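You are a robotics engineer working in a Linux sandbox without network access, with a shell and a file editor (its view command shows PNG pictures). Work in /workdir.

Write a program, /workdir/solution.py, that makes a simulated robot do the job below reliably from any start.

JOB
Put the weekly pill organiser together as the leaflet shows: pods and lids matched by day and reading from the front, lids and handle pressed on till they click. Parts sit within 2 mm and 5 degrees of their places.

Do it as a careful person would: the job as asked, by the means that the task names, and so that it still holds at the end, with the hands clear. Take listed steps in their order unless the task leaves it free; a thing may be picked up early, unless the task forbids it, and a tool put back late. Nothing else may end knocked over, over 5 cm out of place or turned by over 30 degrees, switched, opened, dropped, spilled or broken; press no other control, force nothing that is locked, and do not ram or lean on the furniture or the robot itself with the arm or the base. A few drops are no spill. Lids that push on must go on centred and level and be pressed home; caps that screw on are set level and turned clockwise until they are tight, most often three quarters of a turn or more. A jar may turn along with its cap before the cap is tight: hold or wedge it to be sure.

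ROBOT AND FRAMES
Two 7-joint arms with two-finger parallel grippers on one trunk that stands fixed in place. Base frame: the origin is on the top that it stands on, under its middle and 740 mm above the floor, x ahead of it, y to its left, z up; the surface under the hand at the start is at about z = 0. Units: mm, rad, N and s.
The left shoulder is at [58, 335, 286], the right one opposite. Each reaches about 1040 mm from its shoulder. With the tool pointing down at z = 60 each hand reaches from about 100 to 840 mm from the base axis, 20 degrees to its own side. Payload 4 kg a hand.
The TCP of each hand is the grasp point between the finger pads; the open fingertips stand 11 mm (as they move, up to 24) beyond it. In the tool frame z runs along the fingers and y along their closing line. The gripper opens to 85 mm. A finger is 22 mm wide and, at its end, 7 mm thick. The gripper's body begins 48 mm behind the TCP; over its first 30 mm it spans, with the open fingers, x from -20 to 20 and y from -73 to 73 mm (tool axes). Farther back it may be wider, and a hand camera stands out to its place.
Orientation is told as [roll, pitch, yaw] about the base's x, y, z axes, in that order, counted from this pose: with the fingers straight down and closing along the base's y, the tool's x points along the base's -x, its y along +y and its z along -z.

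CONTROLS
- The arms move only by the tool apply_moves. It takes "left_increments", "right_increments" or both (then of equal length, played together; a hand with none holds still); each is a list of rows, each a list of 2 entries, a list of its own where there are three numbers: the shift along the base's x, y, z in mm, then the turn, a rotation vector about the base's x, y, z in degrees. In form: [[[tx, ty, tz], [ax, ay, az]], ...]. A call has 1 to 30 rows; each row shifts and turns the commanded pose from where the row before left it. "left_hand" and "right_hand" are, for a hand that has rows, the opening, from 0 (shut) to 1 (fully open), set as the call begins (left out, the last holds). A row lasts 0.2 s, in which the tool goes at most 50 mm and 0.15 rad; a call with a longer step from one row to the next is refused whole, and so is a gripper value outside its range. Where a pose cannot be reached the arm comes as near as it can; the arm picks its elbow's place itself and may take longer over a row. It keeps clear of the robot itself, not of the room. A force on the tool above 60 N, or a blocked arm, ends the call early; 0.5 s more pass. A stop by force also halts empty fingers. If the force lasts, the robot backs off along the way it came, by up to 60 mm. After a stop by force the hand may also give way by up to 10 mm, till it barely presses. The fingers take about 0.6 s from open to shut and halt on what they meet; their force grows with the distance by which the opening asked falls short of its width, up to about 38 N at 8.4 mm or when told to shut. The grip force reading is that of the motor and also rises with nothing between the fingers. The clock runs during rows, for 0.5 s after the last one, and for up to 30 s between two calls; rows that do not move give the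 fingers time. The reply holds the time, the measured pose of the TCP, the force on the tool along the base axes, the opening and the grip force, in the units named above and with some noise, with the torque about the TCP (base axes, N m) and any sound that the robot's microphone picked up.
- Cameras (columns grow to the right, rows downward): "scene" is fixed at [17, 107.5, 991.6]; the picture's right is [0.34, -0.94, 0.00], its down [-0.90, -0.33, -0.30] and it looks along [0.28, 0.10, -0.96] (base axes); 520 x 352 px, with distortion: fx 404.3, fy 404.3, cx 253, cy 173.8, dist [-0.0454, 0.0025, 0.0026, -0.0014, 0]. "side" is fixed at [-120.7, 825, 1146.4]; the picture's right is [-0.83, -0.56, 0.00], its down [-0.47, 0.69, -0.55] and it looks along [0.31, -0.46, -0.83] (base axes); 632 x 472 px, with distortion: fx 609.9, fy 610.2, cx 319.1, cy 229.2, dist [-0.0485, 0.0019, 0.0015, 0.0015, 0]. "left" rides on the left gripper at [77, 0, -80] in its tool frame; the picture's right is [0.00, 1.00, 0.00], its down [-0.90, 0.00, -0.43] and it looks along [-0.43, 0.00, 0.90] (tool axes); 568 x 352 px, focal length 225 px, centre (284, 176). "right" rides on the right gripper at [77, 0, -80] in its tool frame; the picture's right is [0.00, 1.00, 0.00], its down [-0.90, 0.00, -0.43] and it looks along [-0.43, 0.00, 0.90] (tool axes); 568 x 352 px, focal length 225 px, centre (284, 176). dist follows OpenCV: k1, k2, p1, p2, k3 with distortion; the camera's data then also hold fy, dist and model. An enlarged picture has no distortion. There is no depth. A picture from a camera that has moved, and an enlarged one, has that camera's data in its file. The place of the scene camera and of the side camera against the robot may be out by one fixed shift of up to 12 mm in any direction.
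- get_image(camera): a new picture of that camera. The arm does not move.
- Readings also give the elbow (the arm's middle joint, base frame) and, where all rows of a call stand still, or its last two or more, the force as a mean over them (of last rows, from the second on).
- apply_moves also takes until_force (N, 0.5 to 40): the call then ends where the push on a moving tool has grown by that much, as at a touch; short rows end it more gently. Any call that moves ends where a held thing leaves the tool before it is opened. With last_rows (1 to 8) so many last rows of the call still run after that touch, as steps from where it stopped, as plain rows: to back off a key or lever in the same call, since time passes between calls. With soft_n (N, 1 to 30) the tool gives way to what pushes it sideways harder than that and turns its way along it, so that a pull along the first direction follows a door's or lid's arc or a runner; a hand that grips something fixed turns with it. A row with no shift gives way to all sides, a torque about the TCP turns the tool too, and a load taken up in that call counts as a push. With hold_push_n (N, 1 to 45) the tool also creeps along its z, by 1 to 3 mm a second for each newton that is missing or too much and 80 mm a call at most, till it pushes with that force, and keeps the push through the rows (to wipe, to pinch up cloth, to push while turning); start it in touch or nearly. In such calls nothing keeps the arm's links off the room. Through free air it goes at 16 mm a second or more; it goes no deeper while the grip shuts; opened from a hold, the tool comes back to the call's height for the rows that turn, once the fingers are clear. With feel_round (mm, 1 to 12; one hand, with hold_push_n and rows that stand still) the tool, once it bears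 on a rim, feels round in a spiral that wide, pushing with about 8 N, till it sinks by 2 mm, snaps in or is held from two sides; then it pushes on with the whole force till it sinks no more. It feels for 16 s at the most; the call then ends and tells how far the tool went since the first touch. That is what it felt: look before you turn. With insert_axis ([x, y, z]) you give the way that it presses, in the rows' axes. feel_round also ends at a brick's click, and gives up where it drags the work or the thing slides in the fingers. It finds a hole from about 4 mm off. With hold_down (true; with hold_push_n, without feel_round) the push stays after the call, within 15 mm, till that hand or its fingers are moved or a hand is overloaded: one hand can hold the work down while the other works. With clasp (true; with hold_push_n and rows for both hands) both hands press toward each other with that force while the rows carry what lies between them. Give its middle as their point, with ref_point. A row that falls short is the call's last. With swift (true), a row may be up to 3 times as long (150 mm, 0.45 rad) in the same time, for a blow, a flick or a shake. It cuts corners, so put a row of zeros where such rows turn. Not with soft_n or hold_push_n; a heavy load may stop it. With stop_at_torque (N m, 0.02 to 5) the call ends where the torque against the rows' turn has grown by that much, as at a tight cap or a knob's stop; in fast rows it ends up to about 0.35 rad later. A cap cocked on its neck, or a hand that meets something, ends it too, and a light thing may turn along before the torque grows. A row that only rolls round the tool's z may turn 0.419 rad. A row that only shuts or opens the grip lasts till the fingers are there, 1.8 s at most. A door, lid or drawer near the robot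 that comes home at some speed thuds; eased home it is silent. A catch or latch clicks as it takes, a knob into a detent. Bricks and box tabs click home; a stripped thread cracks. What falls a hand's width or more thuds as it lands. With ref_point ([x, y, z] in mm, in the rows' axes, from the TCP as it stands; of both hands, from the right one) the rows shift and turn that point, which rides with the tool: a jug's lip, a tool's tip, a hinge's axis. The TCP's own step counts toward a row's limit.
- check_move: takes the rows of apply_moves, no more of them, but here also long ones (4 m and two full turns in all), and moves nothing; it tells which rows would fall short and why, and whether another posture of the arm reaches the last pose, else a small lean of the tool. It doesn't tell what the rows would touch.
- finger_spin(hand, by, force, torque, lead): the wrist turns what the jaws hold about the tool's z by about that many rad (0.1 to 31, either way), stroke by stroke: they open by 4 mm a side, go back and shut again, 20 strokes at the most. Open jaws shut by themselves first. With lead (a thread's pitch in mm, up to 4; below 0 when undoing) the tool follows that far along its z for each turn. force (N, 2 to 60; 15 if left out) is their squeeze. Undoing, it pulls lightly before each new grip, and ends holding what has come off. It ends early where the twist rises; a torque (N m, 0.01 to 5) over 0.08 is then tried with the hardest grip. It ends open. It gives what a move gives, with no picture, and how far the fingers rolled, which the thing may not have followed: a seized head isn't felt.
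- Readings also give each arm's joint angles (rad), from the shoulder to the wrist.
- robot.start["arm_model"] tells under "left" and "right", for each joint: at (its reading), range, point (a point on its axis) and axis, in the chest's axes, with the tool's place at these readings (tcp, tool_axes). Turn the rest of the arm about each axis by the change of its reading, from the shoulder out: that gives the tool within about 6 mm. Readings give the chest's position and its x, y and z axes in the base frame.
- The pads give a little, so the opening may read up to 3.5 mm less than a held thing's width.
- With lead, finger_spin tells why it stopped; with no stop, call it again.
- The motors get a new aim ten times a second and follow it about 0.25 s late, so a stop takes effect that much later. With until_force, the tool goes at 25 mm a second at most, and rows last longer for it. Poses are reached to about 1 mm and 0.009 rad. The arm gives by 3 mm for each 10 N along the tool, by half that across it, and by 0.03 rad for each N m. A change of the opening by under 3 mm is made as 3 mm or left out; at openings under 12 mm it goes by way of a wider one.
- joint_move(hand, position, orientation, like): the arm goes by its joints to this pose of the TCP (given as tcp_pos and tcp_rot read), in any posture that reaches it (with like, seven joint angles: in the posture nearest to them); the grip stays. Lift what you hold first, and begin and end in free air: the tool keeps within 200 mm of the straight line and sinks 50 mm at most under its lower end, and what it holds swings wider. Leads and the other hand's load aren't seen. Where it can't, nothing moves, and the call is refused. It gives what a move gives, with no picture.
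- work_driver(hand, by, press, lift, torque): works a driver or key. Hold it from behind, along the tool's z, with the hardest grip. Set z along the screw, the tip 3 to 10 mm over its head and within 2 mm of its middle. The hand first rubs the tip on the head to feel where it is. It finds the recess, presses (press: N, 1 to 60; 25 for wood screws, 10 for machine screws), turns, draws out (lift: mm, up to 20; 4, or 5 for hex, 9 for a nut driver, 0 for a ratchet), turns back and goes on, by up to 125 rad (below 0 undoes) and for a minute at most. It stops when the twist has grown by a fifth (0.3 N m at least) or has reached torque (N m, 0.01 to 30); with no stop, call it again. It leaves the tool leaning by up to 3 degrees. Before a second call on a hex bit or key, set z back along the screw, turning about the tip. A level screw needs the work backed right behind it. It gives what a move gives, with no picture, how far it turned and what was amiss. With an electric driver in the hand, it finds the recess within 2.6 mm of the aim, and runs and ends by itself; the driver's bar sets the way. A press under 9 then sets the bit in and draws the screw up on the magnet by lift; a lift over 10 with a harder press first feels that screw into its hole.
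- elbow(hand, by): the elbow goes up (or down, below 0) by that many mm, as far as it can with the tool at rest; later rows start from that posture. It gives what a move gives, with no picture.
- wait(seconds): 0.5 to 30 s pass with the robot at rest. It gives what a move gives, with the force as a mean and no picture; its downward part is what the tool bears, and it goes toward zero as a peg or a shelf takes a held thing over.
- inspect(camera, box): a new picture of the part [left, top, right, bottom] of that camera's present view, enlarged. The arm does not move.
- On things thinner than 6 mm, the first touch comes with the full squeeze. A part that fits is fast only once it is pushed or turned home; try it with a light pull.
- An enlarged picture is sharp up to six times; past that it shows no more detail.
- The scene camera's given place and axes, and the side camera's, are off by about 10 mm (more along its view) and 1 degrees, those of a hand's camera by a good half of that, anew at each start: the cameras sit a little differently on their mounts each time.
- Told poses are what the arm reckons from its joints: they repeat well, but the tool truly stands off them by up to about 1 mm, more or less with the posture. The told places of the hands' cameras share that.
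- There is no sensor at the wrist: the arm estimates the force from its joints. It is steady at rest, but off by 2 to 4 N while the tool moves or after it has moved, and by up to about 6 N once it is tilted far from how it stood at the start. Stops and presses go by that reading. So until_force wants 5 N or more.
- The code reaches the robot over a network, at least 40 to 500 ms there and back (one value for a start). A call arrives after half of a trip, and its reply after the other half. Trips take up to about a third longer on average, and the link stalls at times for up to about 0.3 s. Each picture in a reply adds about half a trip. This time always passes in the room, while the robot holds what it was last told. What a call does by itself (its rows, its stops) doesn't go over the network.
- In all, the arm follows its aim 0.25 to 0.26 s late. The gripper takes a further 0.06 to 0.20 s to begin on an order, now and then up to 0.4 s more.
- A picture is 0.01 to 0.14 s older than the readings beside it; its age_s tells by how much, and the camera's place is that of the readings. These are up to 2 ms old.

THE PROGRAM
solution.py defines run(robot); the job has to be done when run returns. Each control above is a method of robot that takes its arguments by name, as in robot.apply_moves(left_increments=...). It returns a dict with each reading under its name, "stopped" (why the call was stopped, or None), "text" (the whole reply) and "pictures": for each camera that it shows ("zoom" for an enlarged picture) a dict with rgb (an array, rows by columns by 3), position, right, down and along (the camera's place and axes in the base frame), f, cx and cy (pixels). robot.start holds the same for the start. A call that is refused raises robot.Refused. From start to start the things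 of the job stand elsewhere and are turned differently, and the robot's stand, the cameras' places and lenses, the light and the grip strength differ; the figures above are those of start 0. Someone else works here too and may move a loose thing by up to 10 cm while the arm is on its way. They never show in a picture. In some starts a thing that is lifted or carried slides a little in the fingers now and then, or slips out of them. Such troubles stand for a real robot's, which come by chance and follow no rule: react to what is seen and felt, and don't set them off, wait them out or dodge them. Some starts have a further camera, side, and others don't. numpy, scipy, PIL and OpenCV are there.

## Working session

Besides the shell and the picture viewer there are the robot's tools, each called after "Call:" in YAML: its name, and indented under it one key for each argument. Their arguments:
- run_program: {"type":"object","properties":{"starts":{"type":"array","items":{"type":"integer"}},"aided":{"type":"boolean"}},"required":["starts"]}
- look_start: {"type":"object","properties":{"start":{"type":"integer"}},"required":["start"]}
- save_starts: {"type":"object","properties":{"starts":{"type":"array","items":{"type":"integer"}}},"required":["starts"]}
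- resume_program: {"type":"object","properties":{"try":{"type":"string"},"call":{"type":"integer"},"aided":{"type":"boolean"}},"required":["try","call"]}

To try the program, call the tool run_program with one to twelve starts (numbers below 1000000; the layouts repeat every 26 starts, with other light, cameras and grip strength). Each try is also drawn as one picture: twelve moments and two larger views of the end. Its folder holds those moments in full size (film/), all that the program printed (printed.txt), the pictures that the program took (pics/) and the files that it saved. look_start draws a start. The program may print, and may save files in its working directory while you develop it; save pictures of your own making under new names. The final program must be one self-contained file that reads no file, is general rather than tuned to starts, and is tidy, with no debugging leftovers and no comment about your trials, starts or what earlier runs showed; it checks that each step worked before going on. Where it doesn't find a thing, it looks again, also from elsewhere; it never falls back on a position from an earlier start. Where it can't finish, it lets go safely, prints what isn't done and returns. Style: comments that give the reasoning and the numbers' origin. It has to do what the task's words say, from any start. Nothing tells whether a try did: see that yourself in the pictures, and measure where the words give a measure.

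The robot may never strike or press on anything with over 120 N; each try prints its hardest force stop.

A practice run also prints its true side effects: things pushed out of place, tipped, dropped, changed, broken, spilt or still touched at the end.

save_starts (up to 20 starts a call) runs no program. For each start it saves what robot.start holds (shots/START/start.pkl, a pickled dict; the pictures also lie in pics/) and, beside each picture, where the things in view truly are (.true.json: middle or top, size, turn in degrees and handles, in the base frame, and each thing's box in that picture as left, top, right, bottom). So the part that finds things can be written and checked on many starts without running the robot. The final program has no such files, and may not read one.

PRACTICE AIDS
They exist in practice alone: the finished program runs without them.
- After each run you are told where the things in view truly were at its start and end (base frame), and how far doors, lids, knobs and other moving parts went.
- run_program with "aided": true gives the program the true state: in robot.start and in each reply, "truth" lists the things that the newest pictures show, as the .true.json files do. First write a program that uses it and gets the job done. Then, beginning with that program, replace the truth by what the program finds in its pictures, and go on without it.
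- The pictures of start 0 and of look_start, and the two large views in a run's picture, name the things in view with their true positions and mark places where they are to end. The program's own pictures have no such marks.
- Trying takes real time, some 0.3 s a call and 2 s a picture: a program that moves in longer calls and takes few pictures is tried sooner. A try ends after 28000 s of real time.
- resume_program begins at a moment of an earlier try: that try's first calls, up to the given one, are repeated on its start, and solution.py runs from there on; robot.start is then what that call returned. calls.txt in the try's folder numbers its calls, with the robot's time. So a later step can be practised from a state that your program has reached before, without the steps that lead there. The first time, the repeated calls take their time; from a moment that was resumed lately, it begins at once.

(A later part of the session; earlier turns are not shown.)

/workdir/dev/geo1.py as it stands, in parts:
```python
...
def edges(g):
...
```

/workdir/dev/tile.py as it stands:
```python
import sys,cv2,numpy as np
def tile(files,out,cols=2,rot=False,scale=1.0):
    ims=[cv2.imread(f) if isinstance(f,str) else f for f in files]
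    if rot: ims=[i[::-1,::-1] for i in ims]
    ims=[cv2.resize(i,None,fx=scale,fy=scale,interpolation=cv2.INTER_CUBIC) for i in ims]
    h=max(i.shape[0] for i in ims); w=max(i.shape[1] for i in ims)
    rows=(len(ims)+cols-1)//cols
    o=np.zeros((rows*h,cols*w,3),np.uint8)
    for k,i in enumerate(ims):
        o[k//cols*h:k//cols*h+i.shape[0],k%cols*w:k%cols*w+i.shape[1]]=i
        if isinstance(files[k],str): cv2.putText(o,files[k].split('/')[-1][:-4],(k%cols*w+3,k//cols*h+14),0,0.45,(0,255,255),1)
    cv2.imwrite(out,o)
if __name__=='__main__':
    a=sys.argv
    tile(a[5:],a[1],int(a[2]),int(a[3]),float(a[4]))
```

```bash
cd /workdir; R=$(ls -d runs/* | tail -1); sed 's/(0, 0, 0) //; s/(0, 0) //; s/\[\]//; s/{} //; s/, / /g; s/(right hand): the force.*//' $R/printed.txt | head -n -10 | grep -v '^go' ; python3 dev/tile.py dev/a.png 3 0 1 $(ls $R/pics/*.png | grep -v /000_ )
```

```text
CHECK {'stopped': None 'text': 'left hand would fall short: row 1 2 (row 1: the arm would meet the other arm; short by 62.0 mm and 0.0 rad; no clear posture reaches the last pose from here)' 'left hand would fall short': 'row 1 2 (row 1: the arm would meet the other arm; short by 62.0 mm and 0.0 rad; no clear posture reaches the last pose from here)'}
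CHECK {'stopped': None 'text': 'left hand would fall short: row 1 2 (row 1: the arm would meet the other arm; short by 41.0 mm and 0.0 rad; no clear posture reaches the last pose from here; it does with the tool turned by [-0.367 0.367 0.0] rad about the base axes)' 'left hand would fall short': 'row 1 2 (row 1: the arm would meet the other arm; short by 41.0 mm and 0.0 rad; no clear posture reaches the last pose from here; it does with the tool turned by [-0.367 0.367 0.0] rad about the base axes)'}
CHECK {'stopped': None 'text': 'left hand would fall short: row 1 2 (row 1: the arm would meet the other arm; short by 47.0 mm and 0.192 rad; no clear posture reaches the last pose from here; it does with the tool turned by [0.0 0.262 0.0] rad about the base axes)' 'left hand would fall short': 'row 1 2 (row 1: the arm would meet the other arm; short by 47.0 mm and 0.192 rad; no clear posture reaches the last pose from here; it does with the tool turned by [0.0 0.262 0.0] rad about the base axes)'}
CHECK {'stopped': None 'text': "left hand would fall short: row 1 2 (row 1: the arm would meet the robot's body; short by 30.0 mm and 0.0 rad; no clear posture reaches the last pose from here)" 'left hand would fall short': "row 1 2 (row 1: the arm would meet the robot's body; short by 30.0 mm and 0.0 rad; no clear posture reaches the last pose from here)"}
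CHECK {'stopped': None 'text': "left hand would fall short: row 1 (row 1: the arm would meet the robot's body; short by 0.0 mm and 0.698 rad; another posture of the arm reaches the last pose)" 'left hand would fall short': "row 1 (row 1: the arm would meet the robot's body; short by 0.0 mm and 0.698 rad; another posture of the arm reaches the last pose)"}
rel [0 0 0] {'left_hand': 0} -> 12.4 left [140.1 104.1 37.3] [-0.1  0.1 86. ] F [-0.8 -0.9 1.2] w 50.0 37.2 
rel [0 0 50] -> 13.6 left [140.0 103.8 87.3] [-0.1  0.1 86. ] F [-1.0 0.1 -2.6] w 50.0 37.4 
rel [0 0 0] {'hold_push_n': 10 'feel_round': 4} -> 34.8 left [256.0 60.4 42.0] [ 0.   0.2 89.8] F [1.3 -2.2 7.2] w 50.0 37.5 ['the left tool went since the first touch: [0.1 0.8 0.0]']
rel [0 0 0] {'left_hand': 0.72} -> 36.2 left [255.8 60.5 41.9] [ 0.   0.2 89.8] F [1.9 0.1 -0.3] w 61.9 0.1 
rel [0 0 80] -> 37.4 left [256.0 61.6 118.6] [-0.1 -0.2 90.4] F [-1.7 -0.6 -0.2] w 61.9 0.0 
rel [0 0 2] (0 0 0.2) -> 59.2 right [239.4 -110.2 42.1] [  0.1   0.2 -90.1] F [-0.8 2.0 -1.5] w 85.3 0.0 
rel [0 0 2] (0 0 0.2) -> 60.0 right [239.6 -109.9 44.0] [  0.1   0.2 -89.6] F [-1.1 1.6 -1.3] w 85.3 0.1 
rel [0 0 2] (0 0 0.2) -> 60.8 right [239.3 -109.7 46.1] [  0.1   0.2 -89.5] F [-1.1 1.6 -1.5] w 85.3 0.1 
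rel [0 0 2] (0 0 0.2) -> 61.6 right [239.3 -109.8 47.3] [  0.1   0.2 -89.5] F [-0.8 1.2 -1.5] w 85.3 0.0 
62.6 right [239.8 -110.2 47.7] [  0.1   0.2 -89.1] F [-1.3 -0.4 -1.4] w 85.3 0.1 
63.7 right [239.9 -109.8 47.5] [  0.1   0.1 -88.6] F [-1.9 0.7 -0.6] w 85.3 0.1 
64.7 right [239.6 -110.3 48.1] [  0.1   0.1 -88.7] F [-1.7 0.5 0.0] w 85.3 0.0 
rel [0 0 0] -> 67.0 right [239.9 -109.8 31.7] [  0.    0.  -90.2] F [-1.9 0.9 -0.4] w 85.3 0.0 
rel [0 0 -26] {'until_force': 6} -> 68.2 right [239.5 -109.6 30.7] [  0.2   0.  -90.1] F [-1.9 0.3 1.7] w 85.3 0.6 ["stopped in row 3 
rel [0 0 20] -> 69.0 right [239.7 -109.8 50.3] [  0.1   0.  -90.2] F [-0.7 1.3 -1.2] w 85.3 0.1 
rel [0 0 0] -> 71.4 right [240.6 -109.9 37.4] [  0.2   0.  -89.7] F [-1.7 -0.7 18.0] w 50.4 4.9 
rel [0 0 -26] {'until_force': 6} -> 72.5 right [240.4 -110.0 37.7] [  0.1   0.  -89.6] F [-1.1 -0.4 3.0] w 49.3 0.7 ["stopped in row 2 
rel [0 0 20] -> 73.3 right [239.6 -110.3 57.5] [  0.2   0.  -89.7] F [-1.3 0.8 -0.7] w 49.3 0.1 
rel [0 0 0] -> 75.5 right [240.5 -109.2 41.0] [ -0.5   0.1 -89.7] F [-1.9 -1.1 -0.1] w 25.6 0.5 ['stops so far: 1 the hardest at 60 N']
rel [0 0 -26] {'until_force': 6} -> 76.6 right [240.6 -109.3 41.0] [ -0.5   0.1 -89.7] F [-1.6 -0.9 -0.3] w 25.6 0.2 ['stops so far: 1 the hardest at 60 N' "stopped in row 2 
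rel [0 0 20] -> 77.4 right [240.3 -110.0 61.0] [ -0.4   0.2 -89.8] F [-1.2 1.0 -0.2] w 25.6 0.1 ['stops so far: 1 the hardest at 60 N']
rel [0 0 70] {'right_hand': 0.72} -> 78.4 right [241.2 -109.7 131.3] [ -0.2   0.3 -89.7] F [0.3 1.4 -0.9] w 61.6 0.0 ['stops so far: 1 the hardest at 60 N']
rel [0 0 0] {'right_hand': 0} -> 83.2 right [303.8 -197.7 28.2] [   0.1   -0.2 -104. ] F [-1.1 0.4 2.1] w 50.0 37.4 ['stops so far: 1 the hardest at 60 N']
rel [0 0 90] -> 84.4 right [303.0 -197.6 117.4] [   0.1   -0.1 -104. ] F [-0.8 2.1 -1.1] w 50.0 36.9 ['stops so far: 1 the hardest at 60 N']
rel [0 0 -16] {'until_force': 6} -> 98.0 right [256.8 63.9 60.8] [  0.1   0.2 -90. ] F [-1.6 0.4 0.2] w 50.0 38.1 ['stops so far: 1 the hardest at 60 N' "stopped in row 6 
[('pill caddy' [250.0 24.0 9.0] -90.0 0 [0.0 17.0]) ('yellow day pod' [255.0 60.0 19.0] -90.0 0 [5.0 33.0]) ('green pod lid' [256.0 63.0 39.0] -90.0 0 [33.0 46.0])]
rel [0 0 4.200000000000003] -> 99.4 right [255.8 63.3 65.1] [  0.1   0.2 -90. ] F [-0.4 0.4 0.3] w 50.0 37.6 ['stops so far: 1 the hardest at 60 N']
rel [0 0 -16] {'until_force': 6} -> 102.2 right [256.4 61.8 59.8] [  0.1   0.2 -90.1] F [-1.3 -0.3 0.3] w 50.0 37.5 ['stops so far: 1 the hardest at 60 N' "stopped in row 5 
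[('pill caddy' [250.0 24.0 9.0] -90.0 0 [0.0 17.0]) ('yellow day pod' [256.0 61.0 19.0] -90.0 0 [5.0 33.0]) ('green pod lid' [256.0 61.0 38.0] -90.0 0 [32.0 45.0])]
rel [0 0 5.200000000000003] -> 103.6 right [255.7 61.9 64.8] [  0.   -0.3 -90. ] F [-2.7 0.8 -0.2] w 50.0 37.6 ['stops so far: 1 the hardest at 60 N']
rel [0 0 -16] {'until_force': 6} -> 106.9 right [256.3 61.1 57.4] [  0.    0.2 -90. ] F [-1.3 0.0 1.5] w 50.0 37.6 ['stops so far: 1 the hardest at 60 N' "stopped in row 7 
[('pill caddy' [250.0 24.0 9.0] -90.0 0 [0.0 17.0]) ('yellow day pod' [256.0 60.0 19.0] -90.0 0 [5.0 33.0]) ('green pod lid' [256.0 60.0 36.0] -90.0 0 [29.0 42.0])]
```

View /workdir/dev/a.png

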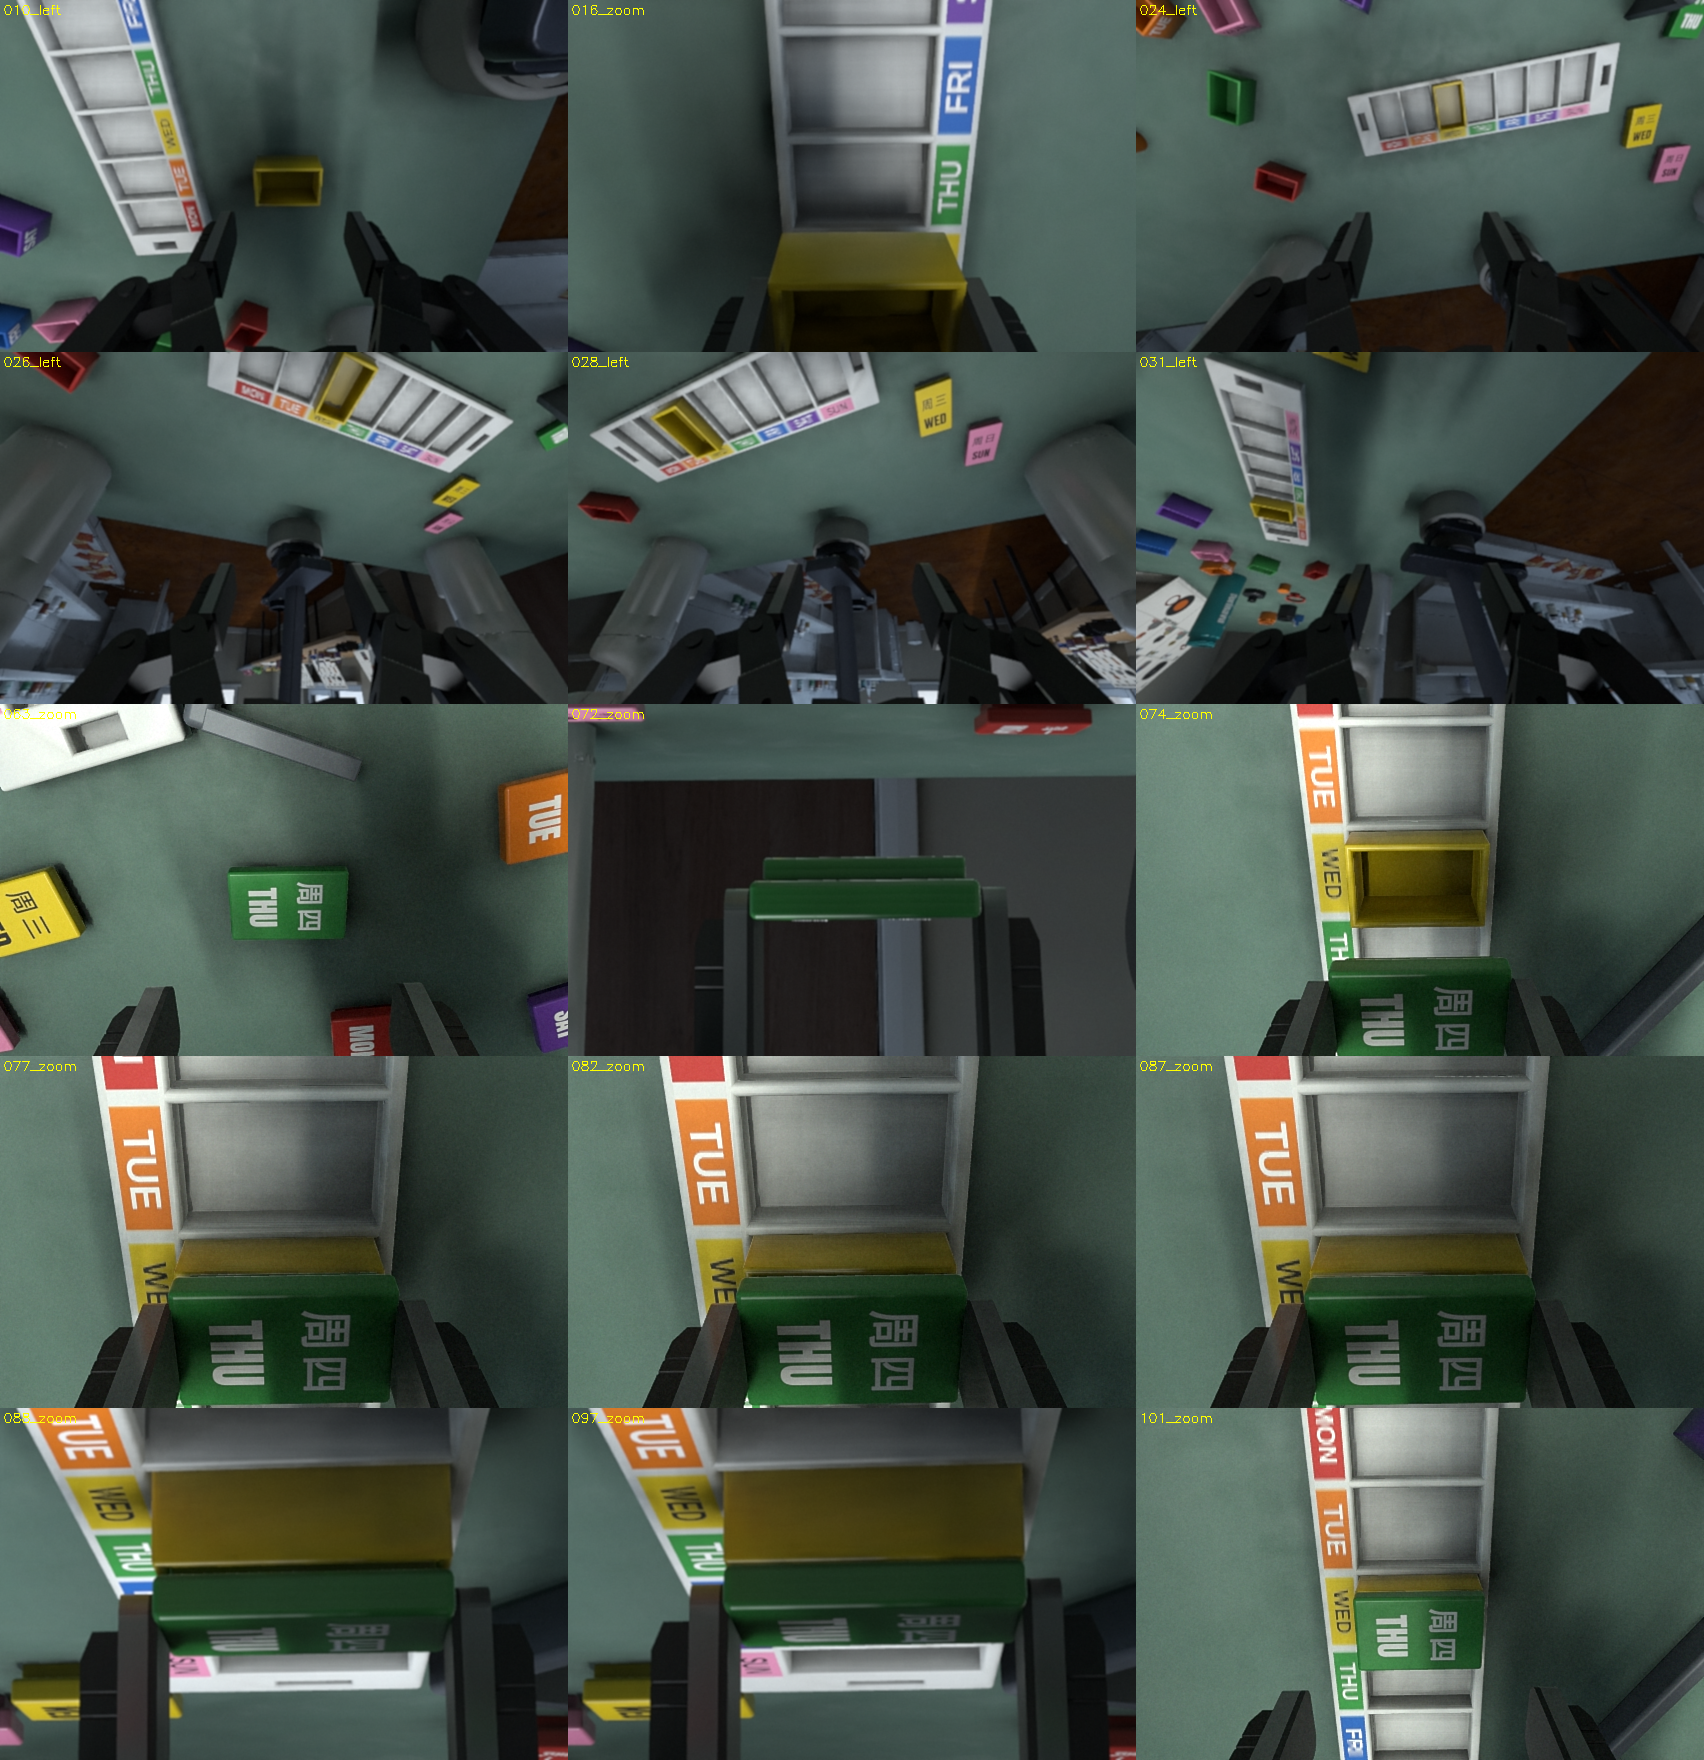

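```bash
cd /workdir
mkdir -p dev/src; cat > dev/src/10_base.py <<'E'
"""Puts the weekly pill organiser together: pods, then lids, then the handle.

The hand cameras survey the table and are calibrated on the caddy. Each part is
found by its colour and shape, its front is read from its print, and its pose is
fitted to its edges. Just before it goes in, the part and its place are measured
in one picture, so that what is left of the camera's and the arm's errors
cancels. Depth, the click and a last picture tell whether it is home.

Units are mm, rad and N. A pose is a 4 x 4 matrix in the base frame.
"""
import itertools
from functools import cached_property, lru_cache

import cv2
import numpy as np
from scipy import ndimage
from scipy.spatial.transform import Rotation

DEG = np.pi / 180
X, Y, Z = np.eye(3)


class Trouble(Exception):
    """A step did not work; the message says what was seen or felt."""


# ------------------------------------------------------------------ geometry

def unit(v):
    return v / np.maximum(np.linalg.norm(v, axis=-1, keepdims=True), 1e-9)


def wrap(angle):
    return (angle + np.pi) % (2 * np.pi) - np.pi


def turn(rotvec):
    return cv2.Rodrigues(np.array(rotvec, float))[0]


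def rotvec_of(matrix):
    return Rotation.from_matrix(matrix[:3, :3]).as_rotvec()


def frame(position=(0, 0, 0), rotation=np.eye(3)):
    pose = np.eye(4)
    pose[:3, :3], pose[:3, 3] = rotation, position
    return pose


def flat(x, y, z=0.0, yaw=0.0):
    return frame((x, y, z), turn(yaw * Z))


def inverse(pose):
    return frame(-pose[:3, :3].T @ pose[:3, 3], pose[:3, :3].T)


def apply(pose, points):
    return np.asarray(points) @ pose[:3, :3].T + pose[:3, 3]


def shifted(pose, by):
    return frame(pose[:3, 3] + by, pose[:3, :3])


def yaw_of(pose):
    return np.arctan2(pose[1, 0], pose[0, 0])


def gap(a, b):
    """The distance and the angle between two poses."""
    return np.linalg.norm(a[:3, 3] - b[:3, 3]), np.linalg.norm(rotvec_of(inverse(a) @ b))


def grid(*axes):
    """All combinations of the axes' values, with the coordinates last."""
    return np.stack(np.meshgrid(*axes, indexing="ij"), -1).astype(float)


def box(x, y, z):
    """A box as its low and high corner; a single number is a half width."""
    return np.array([(-s, s) if np.isscalar(s) else sorted(s) for s in (x, y, z)], float).T


def corners(block):
    return grid(*block.T).reshape(-1, 3)


def box_distance(block, points):
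    """Distance of points from a box, negative inside it."""
    out = np.maximum(block[0] - points, points - block[1])
    return np.linalg.norm(np.maximum(out, 0), axis=-1) + np.minimum(out.max(-1), 0)


def first_hit(pose, blocks, eye, points, grow=0.0):
    """Where the rays from the eye meet the boxes: 1 at the point, inf if never."""
    back = inverse(pose)
    start = apply(back, eye)
    rays = apply(back, points) - start
    rays[rays == 0] = 1e-9
    nearest = np.full(len(rays), np.inf)
    for low, high in blocks:
        a, b = (low - grow - start) / rays, (high + grow - start) / rays
        enter, leave = np.minimum(a, b).max(1), np.maximum(a, b).min(1)
        nearest = np.where((enter < leave) & (leave > 0), np.minimum(nearest, enter), nearest)
    return nearest

E
cat > dev/src/50_arm.py <<'E'

# ---------------------------------------------------------------------- arms

DOWN = np.diag([-1.0, 1.0, -1.0])  # the tool's axes at roll = pitch = yaw = 0
ROW_SHIFT, ROW_TURN, MAX_ROWS = 45, 0.14, 30  # just inside the limits of apply_moves
STILL = [[0.0, 0.0, 0.0], [0.0, 0.0, 0.0]]
# Shoulder to wrist: the elbow folds to 243 mm and stretches to 735 mm.
REACH = (255, 712)
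MAX_TWIST = 160 * DEG  # the last joint ends at 175 degrees


def upright(x, y, z, yaw):
    """The tool pointing down."""
    return frame((x, y, z), turn(yaw * Z) @ DOWN)


def lean_and_yaw(pose):
    """Splits the tool's orientation into a yaw and the lean that follows it."""
    axis = np.cross(-Z, pose[:3, 2])
    lean = unit(axis) * np.arctan2(np.linalg.norm(axis), -pose[2, 2])
    return lean, yaw_of(turn(-lean) @ pose[:3, :3] @ DOWN)


def rows_along(poses, step=ROW_SHIFT, angle=ROW_TURN):
    """The rows that lead from the first pose through the others."""
    rows = []
    for a, b in zip(poses, poses[1:]):
        shift, spin = b[:3, 3] - a[:3, 3], rotvec_of(b[:3, :3] @ a[:3, :3].T)
        n = int(np.ceil(max(np.linalg.norm(shift) / step, np.linalg.norm(spin) / angle) - 1e-4))
        rows += [[(shift / n).tolist(), (spin / n / DEG).tolist()] for _ in range(n)]
    return rows


class Arm:
    """One arm: its readings, its commanded pose and its reach."""

    def __init__(self, robot, readings, name):
        self.robot, self.readings, self.name = robot, readings, name
        model = robot.start["arm_model"][name]
        chest = frame(readings["chest position"], np.array(readings["chest axes"]).T)
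        joints = apply(chest, model["point"])
        self.shoulder = np.r_[joints[0, :2], joints[1, 2]]
        self.side = np.sign(self.shoulder[1])
        self.upper = np.linalg.norm(joints[3] - joints[1])
        self.fore = np.linalg.norm(joints[5] - joints[3])
        self.hand = np.linalg.norm(apply(chest, model["tcp"]) - joints[5])
        self.last_axis = np.sign(np.dot(model["axis"][6], model["tool_axes"][2]))
        self.aim = self.pose  # rows add to the commanded pose, not to the measured one
        self.camera_error = np.eye(4)  # the camera's true pose in its told frame
        self.load = None  # the part in the fingers
        self.hold = None  # its pose in the tool's frame

    @property
    def pose(self):
        angles = self.readings[self.name + "_tcp_rot"]
        return frame(self.readings[self.name + "_tcp_pos"],
                     Rotation.from_euler("xyz", angles).as_matrix() @ DOWN)

    @property
    def opening(self):
        return self.readings[self.name + "_width"]

    def wrist(self, pose):
        """The wrist's centre, counted from the shoulder."""
        return pose[:3, 3] - self.hand * pose[:3, 2] - self.shoulder

    def twist(self, pose):
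        """The last joint's angle with the elbow up; 0 with the camera outward."""
        wrist = self.wrist(pose)
        span = np.clip(np.linalg.norm(wrist), *REACH)
        ahead = unit(wrist)
        along = (self.upper ** 2 - self.fore ** 2 + span ** 2) / (2 * span)
        elbow = along * ahead + np.sqrt(self.upper ** 2 - along ** 2) * unit(Z - ahead[2] * ahead)
        forearm = pose[:3, :3].T @ (wrist - elbow)
        return np.arctan2(forearm[1], forearm[0])

    def reaches(self, pose):
        return (REACH[0] <= np.linalg.norm(self.wrist(pose)) <= REACH[1]
                and abs(self.twist(pose)) <= MAX_TWIST)

    def sweep(self, start, goal):
        """Poses from start to goal that stay in reach and never overwind the wrist."""
        (lean0, yaw0), (lean1, yaw1) = lean_and_yaw(start), lean_and_yaw(goal)
        bearing0, bearing1 = (np.arctan2(*self.wrist(p)[1::-1]) for p in (start, goal))
        # With the elbow swung aside the twist can pass half a turn; the joint tells which way.
        joint = -self.last_axis * self.readings[self.name + "_joint angles"][6]
        twist0 = joint + wrap(self.twist(start) - joint)
        rough = self.twist(goal) - twist0 + bearing1 - bearing0
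        spin = rough + wrap(yaw1 - yaw0 - rough)
        shift = goal[:3, 3] - start[:3, 3]
        n = int(max(np.linalg.norm(shift) / ROW_SHIFT,
                    np.hypot(spin, np.linalg.norm(lean1 - lean0)) / ROW_TURN) * 1.15) + 1
        poses = []
        for s in np.arange(1, n) / n:
            lean = turn(lean0 + s * (lean1 - lean0))
            position = start[:3, 3] + s * shift
            wrist = self.wrist(frame(position, lean @ DOWN))
            radius = np.hypot(*wrist[:2])
            limits = np.sqrt(np.maximum(np.square(REACH) - wrist[2] ** 2, 120 ** 2))
            position[:2] += unit(wrist[:2]) * (np.clip(radius, *limits) - radius)
            detour = np.arctan2(wrist[1], wrist[0]) - bearing0 - s * (bearing1 - bearing0)
            poses.append(frame(position, lean @ turn((yaw0 + s * spin + detour) * Z) @ DOWN))
        return poses + [goal]

    def allows(self, poses):
        """Asks the robot whether it can follow the poses, clear of itself."""
        if len(poses) > MAX_ROWS:
            poses = [poses[i] for i in np.linspace(0, len(poses) - 3, MAX_ROWS - 2, dtype=int)
                     ] + poses[-2:]
        rows = rows_along([self.aim] + poses, 1000, np.pi) or [STILL]
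        try:
            reply = self.robot.check_move(**{self.name + "_increments": rows})
        except self.robot.Refused:
            return False
        return "would fall short" not in reply["text"]

    def play(self, rows, **options):
        """Runs rows, keeps track of the commanded pose and returns the last reply."""
        for first in range(0, len(rows), MAX_ROWS):
            batch = rows[first:first + MAX_ROWS]
            reply = self.robot.apply_moves(**{self.name + "_increments": batch}, **options)
            self.readings.update(reply)
            for shift, spin in batch:
                self.aim = frame(self.aim[:3, 3] + shift,
                                 turn(np.array(spin) * DEG) @ self.aim[:3, :3])
            cut = reply["stopped"] or "out of reach" in reply["text"]
            if "on the row's line" in reply["text"]:
                way = unit(np.array(batch[0][0]))
                self.aim = shifted(self.aim, way * (way @ (self.pose - self.aim)[:3, 3]))
            elif cut or "hold_push_n" in options:
                self.aim = self.pose
            if cut:
                break
        return reply

    def follow(self, poses, step=ROW_SHIFT):
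        """Moves through free air along the poses."""
        reply = self.play(rows_along([self.aim] + poses, step) + [STILL])
        distance, angle = gap(self.pose, poses[-1])
        if distance > 1.2 or angle > 0.012:  # more than the arm's own scatter
            self.aim = self.pose
        if reply["stopped"] or distance > 6 or angle > 3 * DEG:
            raise Trouble(f"the {self.name} hand stopped {distance:.0f} mm short")

    def touch(self, goal, force=7):
        """Moves slowly toward the goal; tells whether it met something on the way."""
        rows = rows_along([self.aim, goal], 4) or [STILL]
        return bool(self.play(rows, until_force=force)["stopped"])

    def set_opening(self, width):
        self.play([STILL], **{self.name + "_hand": float(np.clip(width / 85, 0, 1))})

E
cat dev/src/10_base.py dev/src/50_arm.py - > solution.py <<'E'
import pickle
def run(robot):
    rd=dict(robot.start); arms=[Arm(robot,rd,n) for n in('left','right')]
    truth={t['name']:t for t in robot.start['truth']}; log=[]
    def pic(a,tag,box=None):
        r=robot.get_image(camera=a.name) if box is None else robot.inspect(camera=a.name,box=box)
        p=dict(list(r['pictures'].values())[0]); p.update(cam=a.name,tag=tag,tool=a.pose,opening=a.opening); log.append(p)
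        for t in r['truth']: truth[t['name']]=t
    def go(a,T):
        ps=a.sweep(a.aim,T); ok=a.allows(ps)
        if ok:
            try: a.follow(ps)
            except Trouble as e: print(e)
        print(a.name,T[:3,3].round(),ok,round(a.twist(a.pose),2),rd[a.name+'_joint angles'],rd[a.name+'_elbow'][2])
        return ok
    def park(a): go(a,upright(130,a.side*640,320,np.pi+a.side*77*DEG))
    park(arms[1])
    for a in arms:
        s=a.side
        for x,y,yaw in ((330,100,0),(480,60,180),(280,150,180),(300,400,90),(460,420,205),(260,600,260)):
            if go(a,upright(x,s*y,330,s*yaw*DEG)): pic(a,'survey')
        c=truth['pill caddy']
        for k in range(4):
            T=upright(*c['centre'][:2],205,(c['yaw']+90*k)*DEG); T=shifted(T,-15*T[:3,0])
            if a.reaches(T) and go(a,T): pic(a,'calib')
        for n,t in list(truth.items()):
            if n.endswith('pod' if s>0 else 'lid'):
                for f in (0,180):
                    T=upright(*t['centre'][:2],205,(t['yaw']+f)*DEG); T=shifted(T,10*T[:3,0]+(110*T[:3,1]*np.sign(-T[1,1]*.5-T[0,1]*(T[0,3]-330)/200) if s>0 else 0))
                    if a.reaches(T) and T[0,3]+77*T[0,0]<540 and go(a,T):
                        q=apply(inverse(T),t['centre'])-[77,0,-80]; d=q@[-.43,0,.9026]; u=284+225*q[1]/d; v=176+225*(q@[-.9026,0,-.43])/d
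                        pic(a,n,[int(u-57),int(v-35),int(u+57),int(v+35)]); break
        go(a,shifted(a.aim,110*Z)); park(a)
    pickle.dump((log,truth),open('survey.pkl','wb'))
    print('\n'*2500)
E
```

```text
(no output)
```

Call:
run_program:
  starts: [1,2,10,14,15,21]
  aided: true

```text
start 1: the program ran to its end; ended at 175 s after 113 calls; force stops 0; side effects: none; picture: runs/007_start1/film.png
truly, at the start (base frame, mm): pill caddy middle [215.0, -55.0, 9.0], turned 170.0 degrees; red day pod middle [188.0, 294.0, 14.0], turned -148.0 degrees; orange day pod middle [480.0, 233.0, 14.0], turned 37.0 degrees; yellow day pod middle [136.0, 154.0, 14.0], turned -59.0 degrees; green day pod middle [270.0, 285.0, 14.0], turned -93.0 degrees; blue day pod middle [363.0, 338.0, 14.0], turned -66.0 degrees; purple day pod middle [226.0, 101.0, 14.0], turned -118.0 degrees; pink day pod middle [294.0, 198.0, 14.0], turned -71.0 degrees; red pod lid middle [328.0, -285.0, 7.0], turned -114.0 degrees; orange pod lid middle [425.0, -171.0, 7.0], turned -72.0 degrees; yellow pod lid middle [138.0, -164.0, 7.0], turned -90.0 degrees; green pod lid middle [235.0, -175.0, 7.0], turned -53.0 degrees; blue pod lid middle [518.0, -236.0, 7.0], turned -71.0 degrees; purple pod lid middle [418.0, -269.0, 7.0], turned -92.0 degrees; pink pod lid middle [246.0, -314.0, 7.0], turned 0.0 degrees; caddy handle middle [409.0, 15.0, 32.0], turned -94.0 degrees
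truly, at the end (base frame, mm): pill caddy middle [215.0, -55.0, 9.0], turned 170.0 degrees; red day pod middle [188.0, 294.0, 14.0], turned -148.0 degrees; orange day pod middle [480.0, 233.0, 14.0], turned 37.0 degrees; yellow day pod middle [136.0, 154.0, 14.0], turned -59.0 degrees; green day pod middle [270.0, 285.0, 14.0], turned -93.0 degrees; blue day pod middle [363.0, 338.0, 14.0], turned -66.0 degrees; purple day pod middle [226.0, 101.0, 14.0], turned -118.0 degrees; pink day pod middle [294.0, 198.0, 14.0], turned -71.0 degrees; red pod lid middle [328.0, -285.0, 7.0], turned -114.0 degrees; orange pod lid middle [425.0, -171.0, 7.0], turned -72.0 degrees; yellow pod lid middle [138.0, -164.0, 7.0], turned -90.0 degrees; green pod lid middle [235.0, -175.0, 7.0], turned -53.0 degrees; blue pod lid middle [518.0, -236.0, 7.0], turned -71.0 degrees; purple pod lid middle [418.0, -269.0, 7.0], turned -92.0 degrees; pink pod lid middle [246.0, -314.0, 7.0], turned 0.0 degrees; caddy handle middle [409.0, 15.0, 32.0], turned -94.0 degrees

start 2: the program ran to its end; ended at 175 s after 118 calls; force stops 0; side effects: none; picture: runs/007_start2/film.png
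truly, at the start (base frame, mm): pill caddy middle [262.0, 182.0, 9.0], turned -89.0 degrees; red day pod middle [139.0, 472.0, 14.0], turned -124.0 degrees; orange day pod middle [493.0, 489.0, 14.0], turned -99.0 degrees; yellow day pod middle [165.0, 329.0, 14.0], turned -110.0 degrees; green day pod middle [234.0, 488.0, 14.0], turned -107.0 degrees; blue day pod middle [310.0, 541.0, 14.0], turned -59.0 degrees; purple day pod middle [233.0, 424.0, 14.0], turned -113.0 degrees; pink day pod middle [415.0, 453.0, 14.0], turned -83.0 degrees; red pod lid middle [320.0, -73.0, 7.0], turned -102.0 degrees; orange pod lid middle [412.0, 20.0, 7.0], turned -74.0 degrees; yellow pod lid middle [162.0, 14.0, 7.0], turned -83.0 degrees; green pod lid middle [340.0, -6.0, 7.0], turned -74.0 degrees; blue pod lid middle [485.0, -101.0, 7.0], turned -89.0 degrees; purple pod lid middle [310.0, -137.0, 7.0], turned -97.0 degrees; pink pod lid middle [235.0, -42.0, 7.0], turned -106.0 degrees; caddy handle middle [398.0, 235.0, 32.0], turned -61.0 degrees
truly, at the end (base frame, mm): pill caddy middle [262.0, 182.0, 9.0], turned -89.0 degrees; red day pod middle [139.0, 472.0, 14.0], turned -124.0 degrees; orange day pod middle [493.0, 489.0, 14.0], turned -99.0 degrees; yellow day pod middle [165.0, 329.0, 14.0], turned -110.0 degrees; green day pod middle [234.0, 488.0, 14.0], turned -107.0 degrees; blue day pod middle [310.0, 541.0, 14.0], turned -59.0 degrees; purple day pod middle [233.0, 424.0, 14.0], turned -113.0 degrees; pink day pod middle [415.0, 453.0, 14.0], turned -83.0 degrees; red pod lid middle [320.0, -73.0, 7.0], turned -102.0 degrees; orange pod lid middle [412.0, 20.0, 7.0], turned -74.0 degrees; yellow pod lid middle [162.0, 14.0, 7.0], turned -83.0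 degrees; green pod lid middle [340.0, -6.0, 7.0], turned -74.0 degrees; blue pod lid middle [485.0, -101.0, 7.0], turned -89.0 degrees; purple pod lid middle [310.0, -137.0, 7.0], turned -97.0 degrees; pink pod lid middle [235.0, -42.0, 7.0], turned -106.0 degrees; caddy handle middle [398.0, 235.0, 32.0], turned -61.0 degrees

start 10: the program ran to its end; ended at 171 s after 116 calls; force stops 0; side effects: none; picture: runs/007_start10/film.png
truly, at the start (base frame, mm): pill caddy middle [214.0, 58.0, 9.0], turned 33.0 degrees; red day pod middle [258.0, 290.0, 14.0], turned 166.0 degrees; orange day pod middle [542.0, 253.0, 14.0], turned -101.0 degrees; yellow day pod middle [170.0, 211.0, 14.0], turned 61.0 degrees; green day pod middle [321.0, 291.0, 14.0], turned -90.0 degrees; blue day pod middle [404.0, 267.0, 14.0], turned -53.0 degrees; purple day pod middle [305.0, 220.0, 14.0], turned -91.0 degrees; pink day pod middle [407.0, 165.0, 14.0], turned -82.0 degrees; red pod lid middle [334.0, -263.0, 7.0], turned -110.0 degrees; orange pod lid middle [406.0, -208.0, 7.0], turned -86.0 degrees; yellow pod lid middle [230.0, -133.0, 7.0], turned -62.0 degrees; green pod lid middle [338.0, -170.0, 7.0], turned -97.0 degrees; blue pod lid middle [509.0, -285.0, 7.0], turned -105.0 degrees; purple pod lid middle [407.0, -308.0, 7.0], turned -102.0 degrees; pink pod lid middle [181.0, -234.0, 7.0], turned -98.0 degrees; caddy handle middle [463.0, -10.0, 32.0], turned -106.0 degrees
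truly, at the end (base frame, mm): pill caddy middle [214.0, 58.0, 9.0], turned 33.0 degrees; red day pod middle [258.0, 290.0, 14.0], turned 166.0 degrees; orange day pod middle [542.0, 253.0, 14.0], turned -101.0 degrees; yellow day pod middle [170.0, 211.0, 14.0], turned 61.0 degrees; green day pod middle [321.0, 291.0, 14.0], turned -90.0 degrees; blue day pod middle [404.0, 267.0, 14.0], turned -53.0 degrees; purple day pod middle [305.0, 220.0, 14.0], turned -91.0 degrees; pink day pod middle [407.0, 165.0, 14.0], turned -82.0 degrees; red pod lid middle [334.0, -263.0, 7.0], turned -110.0 degrees; orange pod lid middle [406.0, -208.0, 7.0], turned -86.0 degrees; yellow pod lid middle [230.0, -133.0, 7.0], turned -62.0 degrees; green pod lid middle [338.0, -170.0, 7.0], turned -97.0 degrees; blue pod lid middle [509.0, -285.0, 7.0], turned -105.0 degrees; purple pod lid middle [407.0, -308.0, 7.0], turned -102.0 degrees; pink pod lid middle [181.0, -234.0, 7.0], turned -98.0 degrees; caddy handle middle [463.0, -10.0, 32.0], turned -106.0 degrees

start 14: the program ran to its end; ended at 153 s after 110 calls; force stops 2, the hardest at 64 N; side effects: none; picture: runs/007_start14/film.png
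truly, at the start (base frame, mm): pill caddy middle [226.0, 283.0, 9.0], turned -119.0 degrees; red day pod middle [372.0, 527.0, 14.0], turned 59.0 degrees; orange day pod middle [623.0, 299.0, 14.0], turned -119.0 degrees; yellow day pod middle [383.0, 250.0, 14.0], turned -145.0 degrees; green day pod middle [404.0, 437.0, 14.0], turned -51.0 degrees; blue day pod middle [505.0, 388.0, 14.0], turned -114.0 degrees; purple day pod middle [427.0, 355.0, 14.0], turned -123.0 degrees; pink day pod middle [512.0, 262.0, 14.0], turned -146.0 degrees; red pod lid middle [97.0, 19.0, 7.0], turned -117.0 degrees; orange pod lid middle [265.0, -17.0, 7.0], turned 145.0 degrees; yellow pod lid middle [83.0, 126.0, 7.0], turned -122.0 degrees; green pod lid middle [202.0, 29.0, 7.0], turned -111.0 degrees; blue pod lid middle [227.0, -118.0, 7.0], turned -106.0 degrees; purple pod lid middle [147.0, -58.0, 7.0], turned -112.0 degrees; pink pod lid middle [7.0, 154.0, 7.0], turned 68.0 degrees; caddy handle middle [396.0, 120.0, 32.0], turned -149.0 degrees
truly, at the end (base frame, mm): pill caddy middle [226.0, 283.0, 9.0], turned -119.0 degrees; red day pod middle [372.0, 527.0, 14.0], turned 59.0 degrees; orange day pod middle [623.0, 299.0, 14.0], turned -119.0 degrees; yellow day pod middle [383.0, 250.0, 14.0], turned -145.0 degrees; green day pod middle [404.0, 437.0, 14.0], turned -51.0 degrees; blue day pod middle [505.0, 388.0, 14.0], turned -114.0 degrees; purple day pod middle [427.0, 355.0, 14.0], turned -123.0 degrees; pink day pod middle [512.0, 262.0, 14.0], turned -146.0 degrees; red pod lid middle [97.0, 19.0, 7.0], turned -117.0 degrees; orange pod lid middle [265.0, -17.0, 7.0], turned 145.0 degrees; yellow pod lid middle [83.0, 126.0, 7.0], turned -122.0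 degrees; green pod lid middle [202.0, 29.0, 7.0], turned -111.0 degrees; blue pod lid middle [227.0, -118.0, 7.0], turned -106.0 degrees; purple pod lid middle [147.0, -58.0, 7.0], turned -112.0 degrees; pink pod lid middle [7.0, 154.0, 7.0], turned 68.0 degrees; caddy handle middle [396.0, 120.0, 32.0], turned -149.0 degrees

start 15: the program ran to its end; ended at 139 s after 95 calls; force stops 0; side effects: none; picture: runs/007_start15/film.png
truly, at the start (base frame, mm): pill caddy middle [175.0, -300.0, 9.0], turned 83.0 degrees; red day pod middle [212.0, -31.0, 14.0], turned -55.0 degrees; orange day pod middle [537.0, -40.0, 14.0], turned -111.0 degrees; yellow day pod middle [221.0, -93.0, 14.0], turned -92.0 degrees; green day pod middle [331.0, -24.0, 14.0], turned -66.0 degrees; blue day pod middle [454.0, -7.0, 14.0], turned -100.0 degrees; purple day pod middle [396.0, -207.0, 14.0], turned 0.0 degrees; pink day pod middle [353.0, -124.0, 14.0], turned -70.0 degrees; red pod lid middle [322.0, -624.0, 7.0], turned -129.0 degrees; orange pod lid middle [432.0, -423.0, 7.0], turned -64.0 degrees; yellow pod lid middle [168.0, -500.0, 7.0], turned -115.0 degrees; green pod lid middle [286.0, -444.0, 7.0], turned -83.0 degrees; blue pod lid middle [400.0, -510.0, 7.0], turned -51.0 degrees; purple pod lid middle [494.0, -578.0, 7.0], turned -88.0 degrees; pink pod lid middle [234.0, -603.0, 7.0], turned -85.0 degrees; caddy handle middle [343.0, -323.0, 32.0], turned -88.0 degrees
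truly, at the end (base frame, mm): pill caddy middle [175.0, -300.0, 9.0], turned 83.0 degrees; red day pod middle [212.0, -31.0, 14.0], turned -55.0 degrees; orange day pod middle [537.0, -40.0, 14.0], turned -111.0 degrees; yellow day pod middle [221.0, -93.0, 14.0], turned -92.0 degrees; green day pod middle [331.0, -24.0, 14.0], turned -66.0 degrees; blue day pod middle [454.0, -7.0, 14.0], turned -100.0 degrees; purple day pod middle [396.0, -207.0, 14.0], turned 0.0 degrees; pink day pod middle [353.0, -124.0, 14.0], turned -70.0 degrees; red pod lid middle [322.0, -624.0, 7.0], turned -129.0 degrees; orange pod lid middle [432.0, -423.0, 7.0], turned -64.0 degrees; yellow pod lid middle [168.0, -500.0, 7.0], turned -115.0 degrees; green pod lid middle [286.0, -444.0, 7.0], turned -83.0 degrees; blue pod lid middle [400.0, -510.0, 7.0], turned -51.0 degrees; purple pod lid middle [494.0, -578.0, 7.0], turned -88.0 degrees; pink pod lid middle [234.0, -603.0, 7.0], turned -85.0 degrees; caddy handle middle [343.0, -323.0, 32.0], turned -88.0 degrees

start 21: the program ran to its end; ended at 185 s after 111 calls; force stops 0; side effects: none; picture: runs/007_start21/film.png
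truly, at the start (base frame, mm): pill caddy middle [305.0, 111.0, 9.0], turned 79.0 degrees; red day pod middle [168.0, 322.0, 14.0], turned -98.0 degrees; orange day pod middle [483.0, 381.0, 14.0], turned 93.0 degrees; yellow day pod middle [193.0, 255.0, 14.0], turned -72.0 degrees; green day pod middle [337.0, 398.0, 14.0], turned -106.0 degrees; blue day pod middle [486.0, 287.0, 14.0], turned -3.0 degrees; purple day pod middle [316.0, 316.0, 14.0], turned -68.0 degrees; pink day pod middle [425.0, 296.0, 14.0], turned -97.0 degrees; red pod lid middle [323.0, -212.0, 7.0], turned -161.0 degrees; orange pod lid middle [423.0, -103.0, 7.0], turned -18.0 degrees; yellow pod lid middle [193.0, -40.0, 7.0], turned -125.0 degrees; green pod lid middle [315.0, -106.0, 7.0], turned -105.0 degrees; blue pod lid middle [429.0, -229.0, 7.0], turned -94.0 degrees; purple pod lid middle [400.0, -166.0, 7.0], turned -90.0 degrees; pink pod lid middle [169.0, -155.0, 7.0], turned -119.0 degrees; caddy handle middle [460.0, 98.0, 32.0], turned -98.0 degrees
truly, at the end (base frame, mm): pill caddy middle [305.0, 111.0, 9.0], turned 79.0 degrees; red day pod middle [168.0, 322.0, 14.0], turned -98.0 degrees; orange day pod middle [483.0, 381.0, 14.0], turned 93.0 degrees; yellow day pod middle [193.0, 255.0, 14.0], turned -72.0 degrees; green day pod middle [337.0, 398.0, 14.0], turned -106.0 degrees; blue day pod middle [486.0, 287.0, 14.0], turned -3.0 degrees; purple day pod middle [316.0, 316.0, 14.0], turned -68.0 degrees; pink day pod middle [425.0, 296.0, 14.0], turned -97.0 degrees; red pod lid middle [323.0, -212.0, 7.0], turned -161.0 degrees; orange pod lid middle [423.0, -103.0, 7.0], turned -18.0 degrees; yellow pod lid middle [193.0, -40.0, 7.0], turned -125.0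 degrees; green pod lid middle [315.0, -106.0, 7.0], turned -105.0 degrees; blue pod lid middle [429.0, -229.0, 7.0], turned -94.0 degrees; purple pod lid middle [400.0, -166.0, 7.0], turned -90.0 degrees; pink pod lid middle [169.0, -155.0, 7.0], turned -119.0 degrees; caddy handle middle [460.0, 98.0, 32.0], turned -98.0 degrees
```

```bash
cd /workdir; ls runs; grep -v '^$' runs/*start14/printed.txt | head -42; grep -c False runs/*/printed.txt; grep stopped runs/00[7-9]*/printed.txt runs/01*/printed.txt
```

```text
003_start0
004_start16
005_start16
006_start16
007_start1
007_start10
007_start14
007_start15
007_start2
007_start21
the right hand stopped 239 mm short
right [ 130. -640.  320.] True 0.55 [0.051, -0.45, 0.243, 2.176, 0.192, 1.33, 0.29] 664.8
left [330. 100. 330.] True -2.43 [0.469, 0.127, -0.272, 1.656, 0.038, 1.363, 2.391] 702.9
left [480.  60. 330.] True 0.57 [0.752, 0.466, 0.309, 1.192, -0.131, 1.504, -0.464] 661.0
left [280. 150. 330.] True 0.69 [0.908, -0.065, 0.213, 1.847, 0.014, 1.354, -0.7] 706.0
left [300. 400. 330.] True -1.86 [1.026, -0.358, 0.937, 1.934, 0.29, 1.431, 1.41] 682.0
left [460. 420. 330.] True 0.21 [0.653, 0.454, 1.349, 1.531, -0.442, 1.515, 0.267] 661.0
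left [260. 600. 330.] True 0.46 [0.332, 0.344, 1.698, 1.747, -0.349, 1.449, 0.019] 679.8
left [219. 270. 205.] True 1.44 [1.511, 0.988, 2.456, 2.424, -0.56, 1.58, 0.134] 514.0
left [233. 296. 205.] True -1.88 [2.447, 0.281, 2.569, 2.402, -0.183, 0.988, 2.318] 689.0
left [213. 290. 205.] True -0.26 [1.963, 0.574, 2.414, 2.442, -0.403, 1.18, 1.201] 637.1
left [461. 462. 205.] True -2.43 [2.018, -0.656, 1.918, 1.765, 0.66, 1.21, 1.822] 623.1
left [522. 344. 205.] True -2.11 [2.403, -0.705, 2.005, 1.63, 0.667, 1.251, 1.548] 609.9
left [454. 166. 205.] True 1.0 [2.878, -0.504, 2.257, 1.752, 0.435, 1.093, -1.379] 656.8
left [312. 376. 205.] True 2.07 [2.248, 0.002, 2.517, 2.231, -0.002, 0.909, -1.981] 707.0
left [409. 442. 205.] True 0.83 [2.267, -0.297, 2.519, 1.93, 0.199, 0.979, -0.995] 688.9
left [340. 423. 205.] True 0.67 [2.089, -0.12, 2.424, 2.131, 0.096, 0.923, -0.712] 704.1
left [459. 359. 205.] True 0.51 [2.449, -0.403, 2.377, 1.834, 0.319, 1.033, -0.789] 674.0
left [458. 360. 315.] True 0.52 [2.375, -0.291, 2.295, 1.593, 0.22, 1.36, -0.698] 690.0
left [130. 640. 320.] True -0.01 [1.358, -0.021, 2.779, 1.799, 0.003, 1.321, 0.079] 706.9
right [ 330. -100.  330.] True 2.4 [0.787, 0.117, 0.077, 1.662, 0.014, 1.37, 2.417] 703.9
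right [480. -60. 330.] True -0.57 [0.944, 0.497, 0.66, 1.21, -0.295, 1.532, -0.332] 654.1
right [ 280. -150.  330.] True -0.68 [1.265, -0.089, 0.539, 1.861, 0.045, 1.351, -0.742] 705.1
the right hand stopped 58 mm short
right [ 300. -400.  330.] True 1.64 [1.501, -0.597, 0.848, 1.991, 0.436, 1.587, 0.829] 636.0
the right hand stopped 202 mm short
right [ 460. -420.  330.] True 1.14 [1.37, -0.447, 0.873, 1.95, 0.29, 1.478, 0.564] 667.0
the right hand stopped 271 mm short
right [ 260. -600.  330.] True 0.72 [1.117, -0.415, 0.752, 1.972, 0.23, 1.477, 0.215] 673.1
right [219. 270. 205.] True -0.24 [1.501, 0.843, 0.503, 0.955, -0.401, 1.417, -0.035] 563.2
right [239. 276. 205.] True 1.35 [1.342, 0.86, 0.169, 0.859, -0.133, 1.428, 1.422] 558.8
right [213. 290. 205.] True -1.84 [1.585, 0.956, 0.785, 0.81, -0.614, 1.553, -1.559] 525.0
right [102.  28. 205.] True -0.36 [1.848, 0.257, 0.489, 1.946, -0.141, 0.97, -0.192] 692.0
right [273. -23. 205.] True -1.58 [1.684, 0.365, 0.958, 1.918, -0.349, 1.033, -1.189] 677.1
right [ 88. 134. 205.] True -0.51 [1.817, 0.482, 0.457, 1.611, -0.229, 1.101, -0.291] 657.0
right [206.  38. 205.] True 0.02 [1.545, 0.335, 0.469, 1.836, -0.178, 1.014, 0.204] 682.0
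right [ 230. -108.  205.] True 0.38 [1.379, 0.063, 0.501, 2.166, -0.038, 0.922, 0.436] 705.8
right [151. -49. 205.] True -0.08 [1.567, 0.106, 0.342, 2.119, -0.042, 0.929, -0.01] 703.9
right [  3. 145. 205.] True 2.64 [1.531, 0.501, -0.239, 1.552, 0.126, 1.1, 2.534] 655.8
right [  3. 145. 315.] True 2.64 [1.51, 0.419, -0.281, 1.316, 0.113, 1.415, 2.546] 670.9
the right hand stopped 158 mm short
right [ 130. -640.  320.] True 0.56 [-0.241, -0.618, 0.426, 2.182, 0.33, 1.445, -0.18] 629.9
runs/003_start0/printed.txt:0
runs/004_start16/printed.txt:0
runs/005_start16/printed.txt:0
runs/006_start16/printed.txt:0
runs/007_start1/printed.txt:0
runs/007_start10/printed.txt:0
runs/007_start14/printed.txt:0
runs/007_start15/printed.txt:4
runs/007_start2/printed.txt:0
runs/007_start21/printed.txt:0
runs/007_start14/printed.txt:the right hand stopped 239 mm short
runs/007_start14/printed.txt:the right hand stopped 58 mm short
runs/007_start14/printed.txt:the right hand stopped 202 mm short
runs/007_start14/printed.txt:the right hand stopped 271 mm short
runs/007_start14/printed.txt:the right hand stopped 158 mm shortgrep: runs/01*/printed.txt: No such file or directory
```

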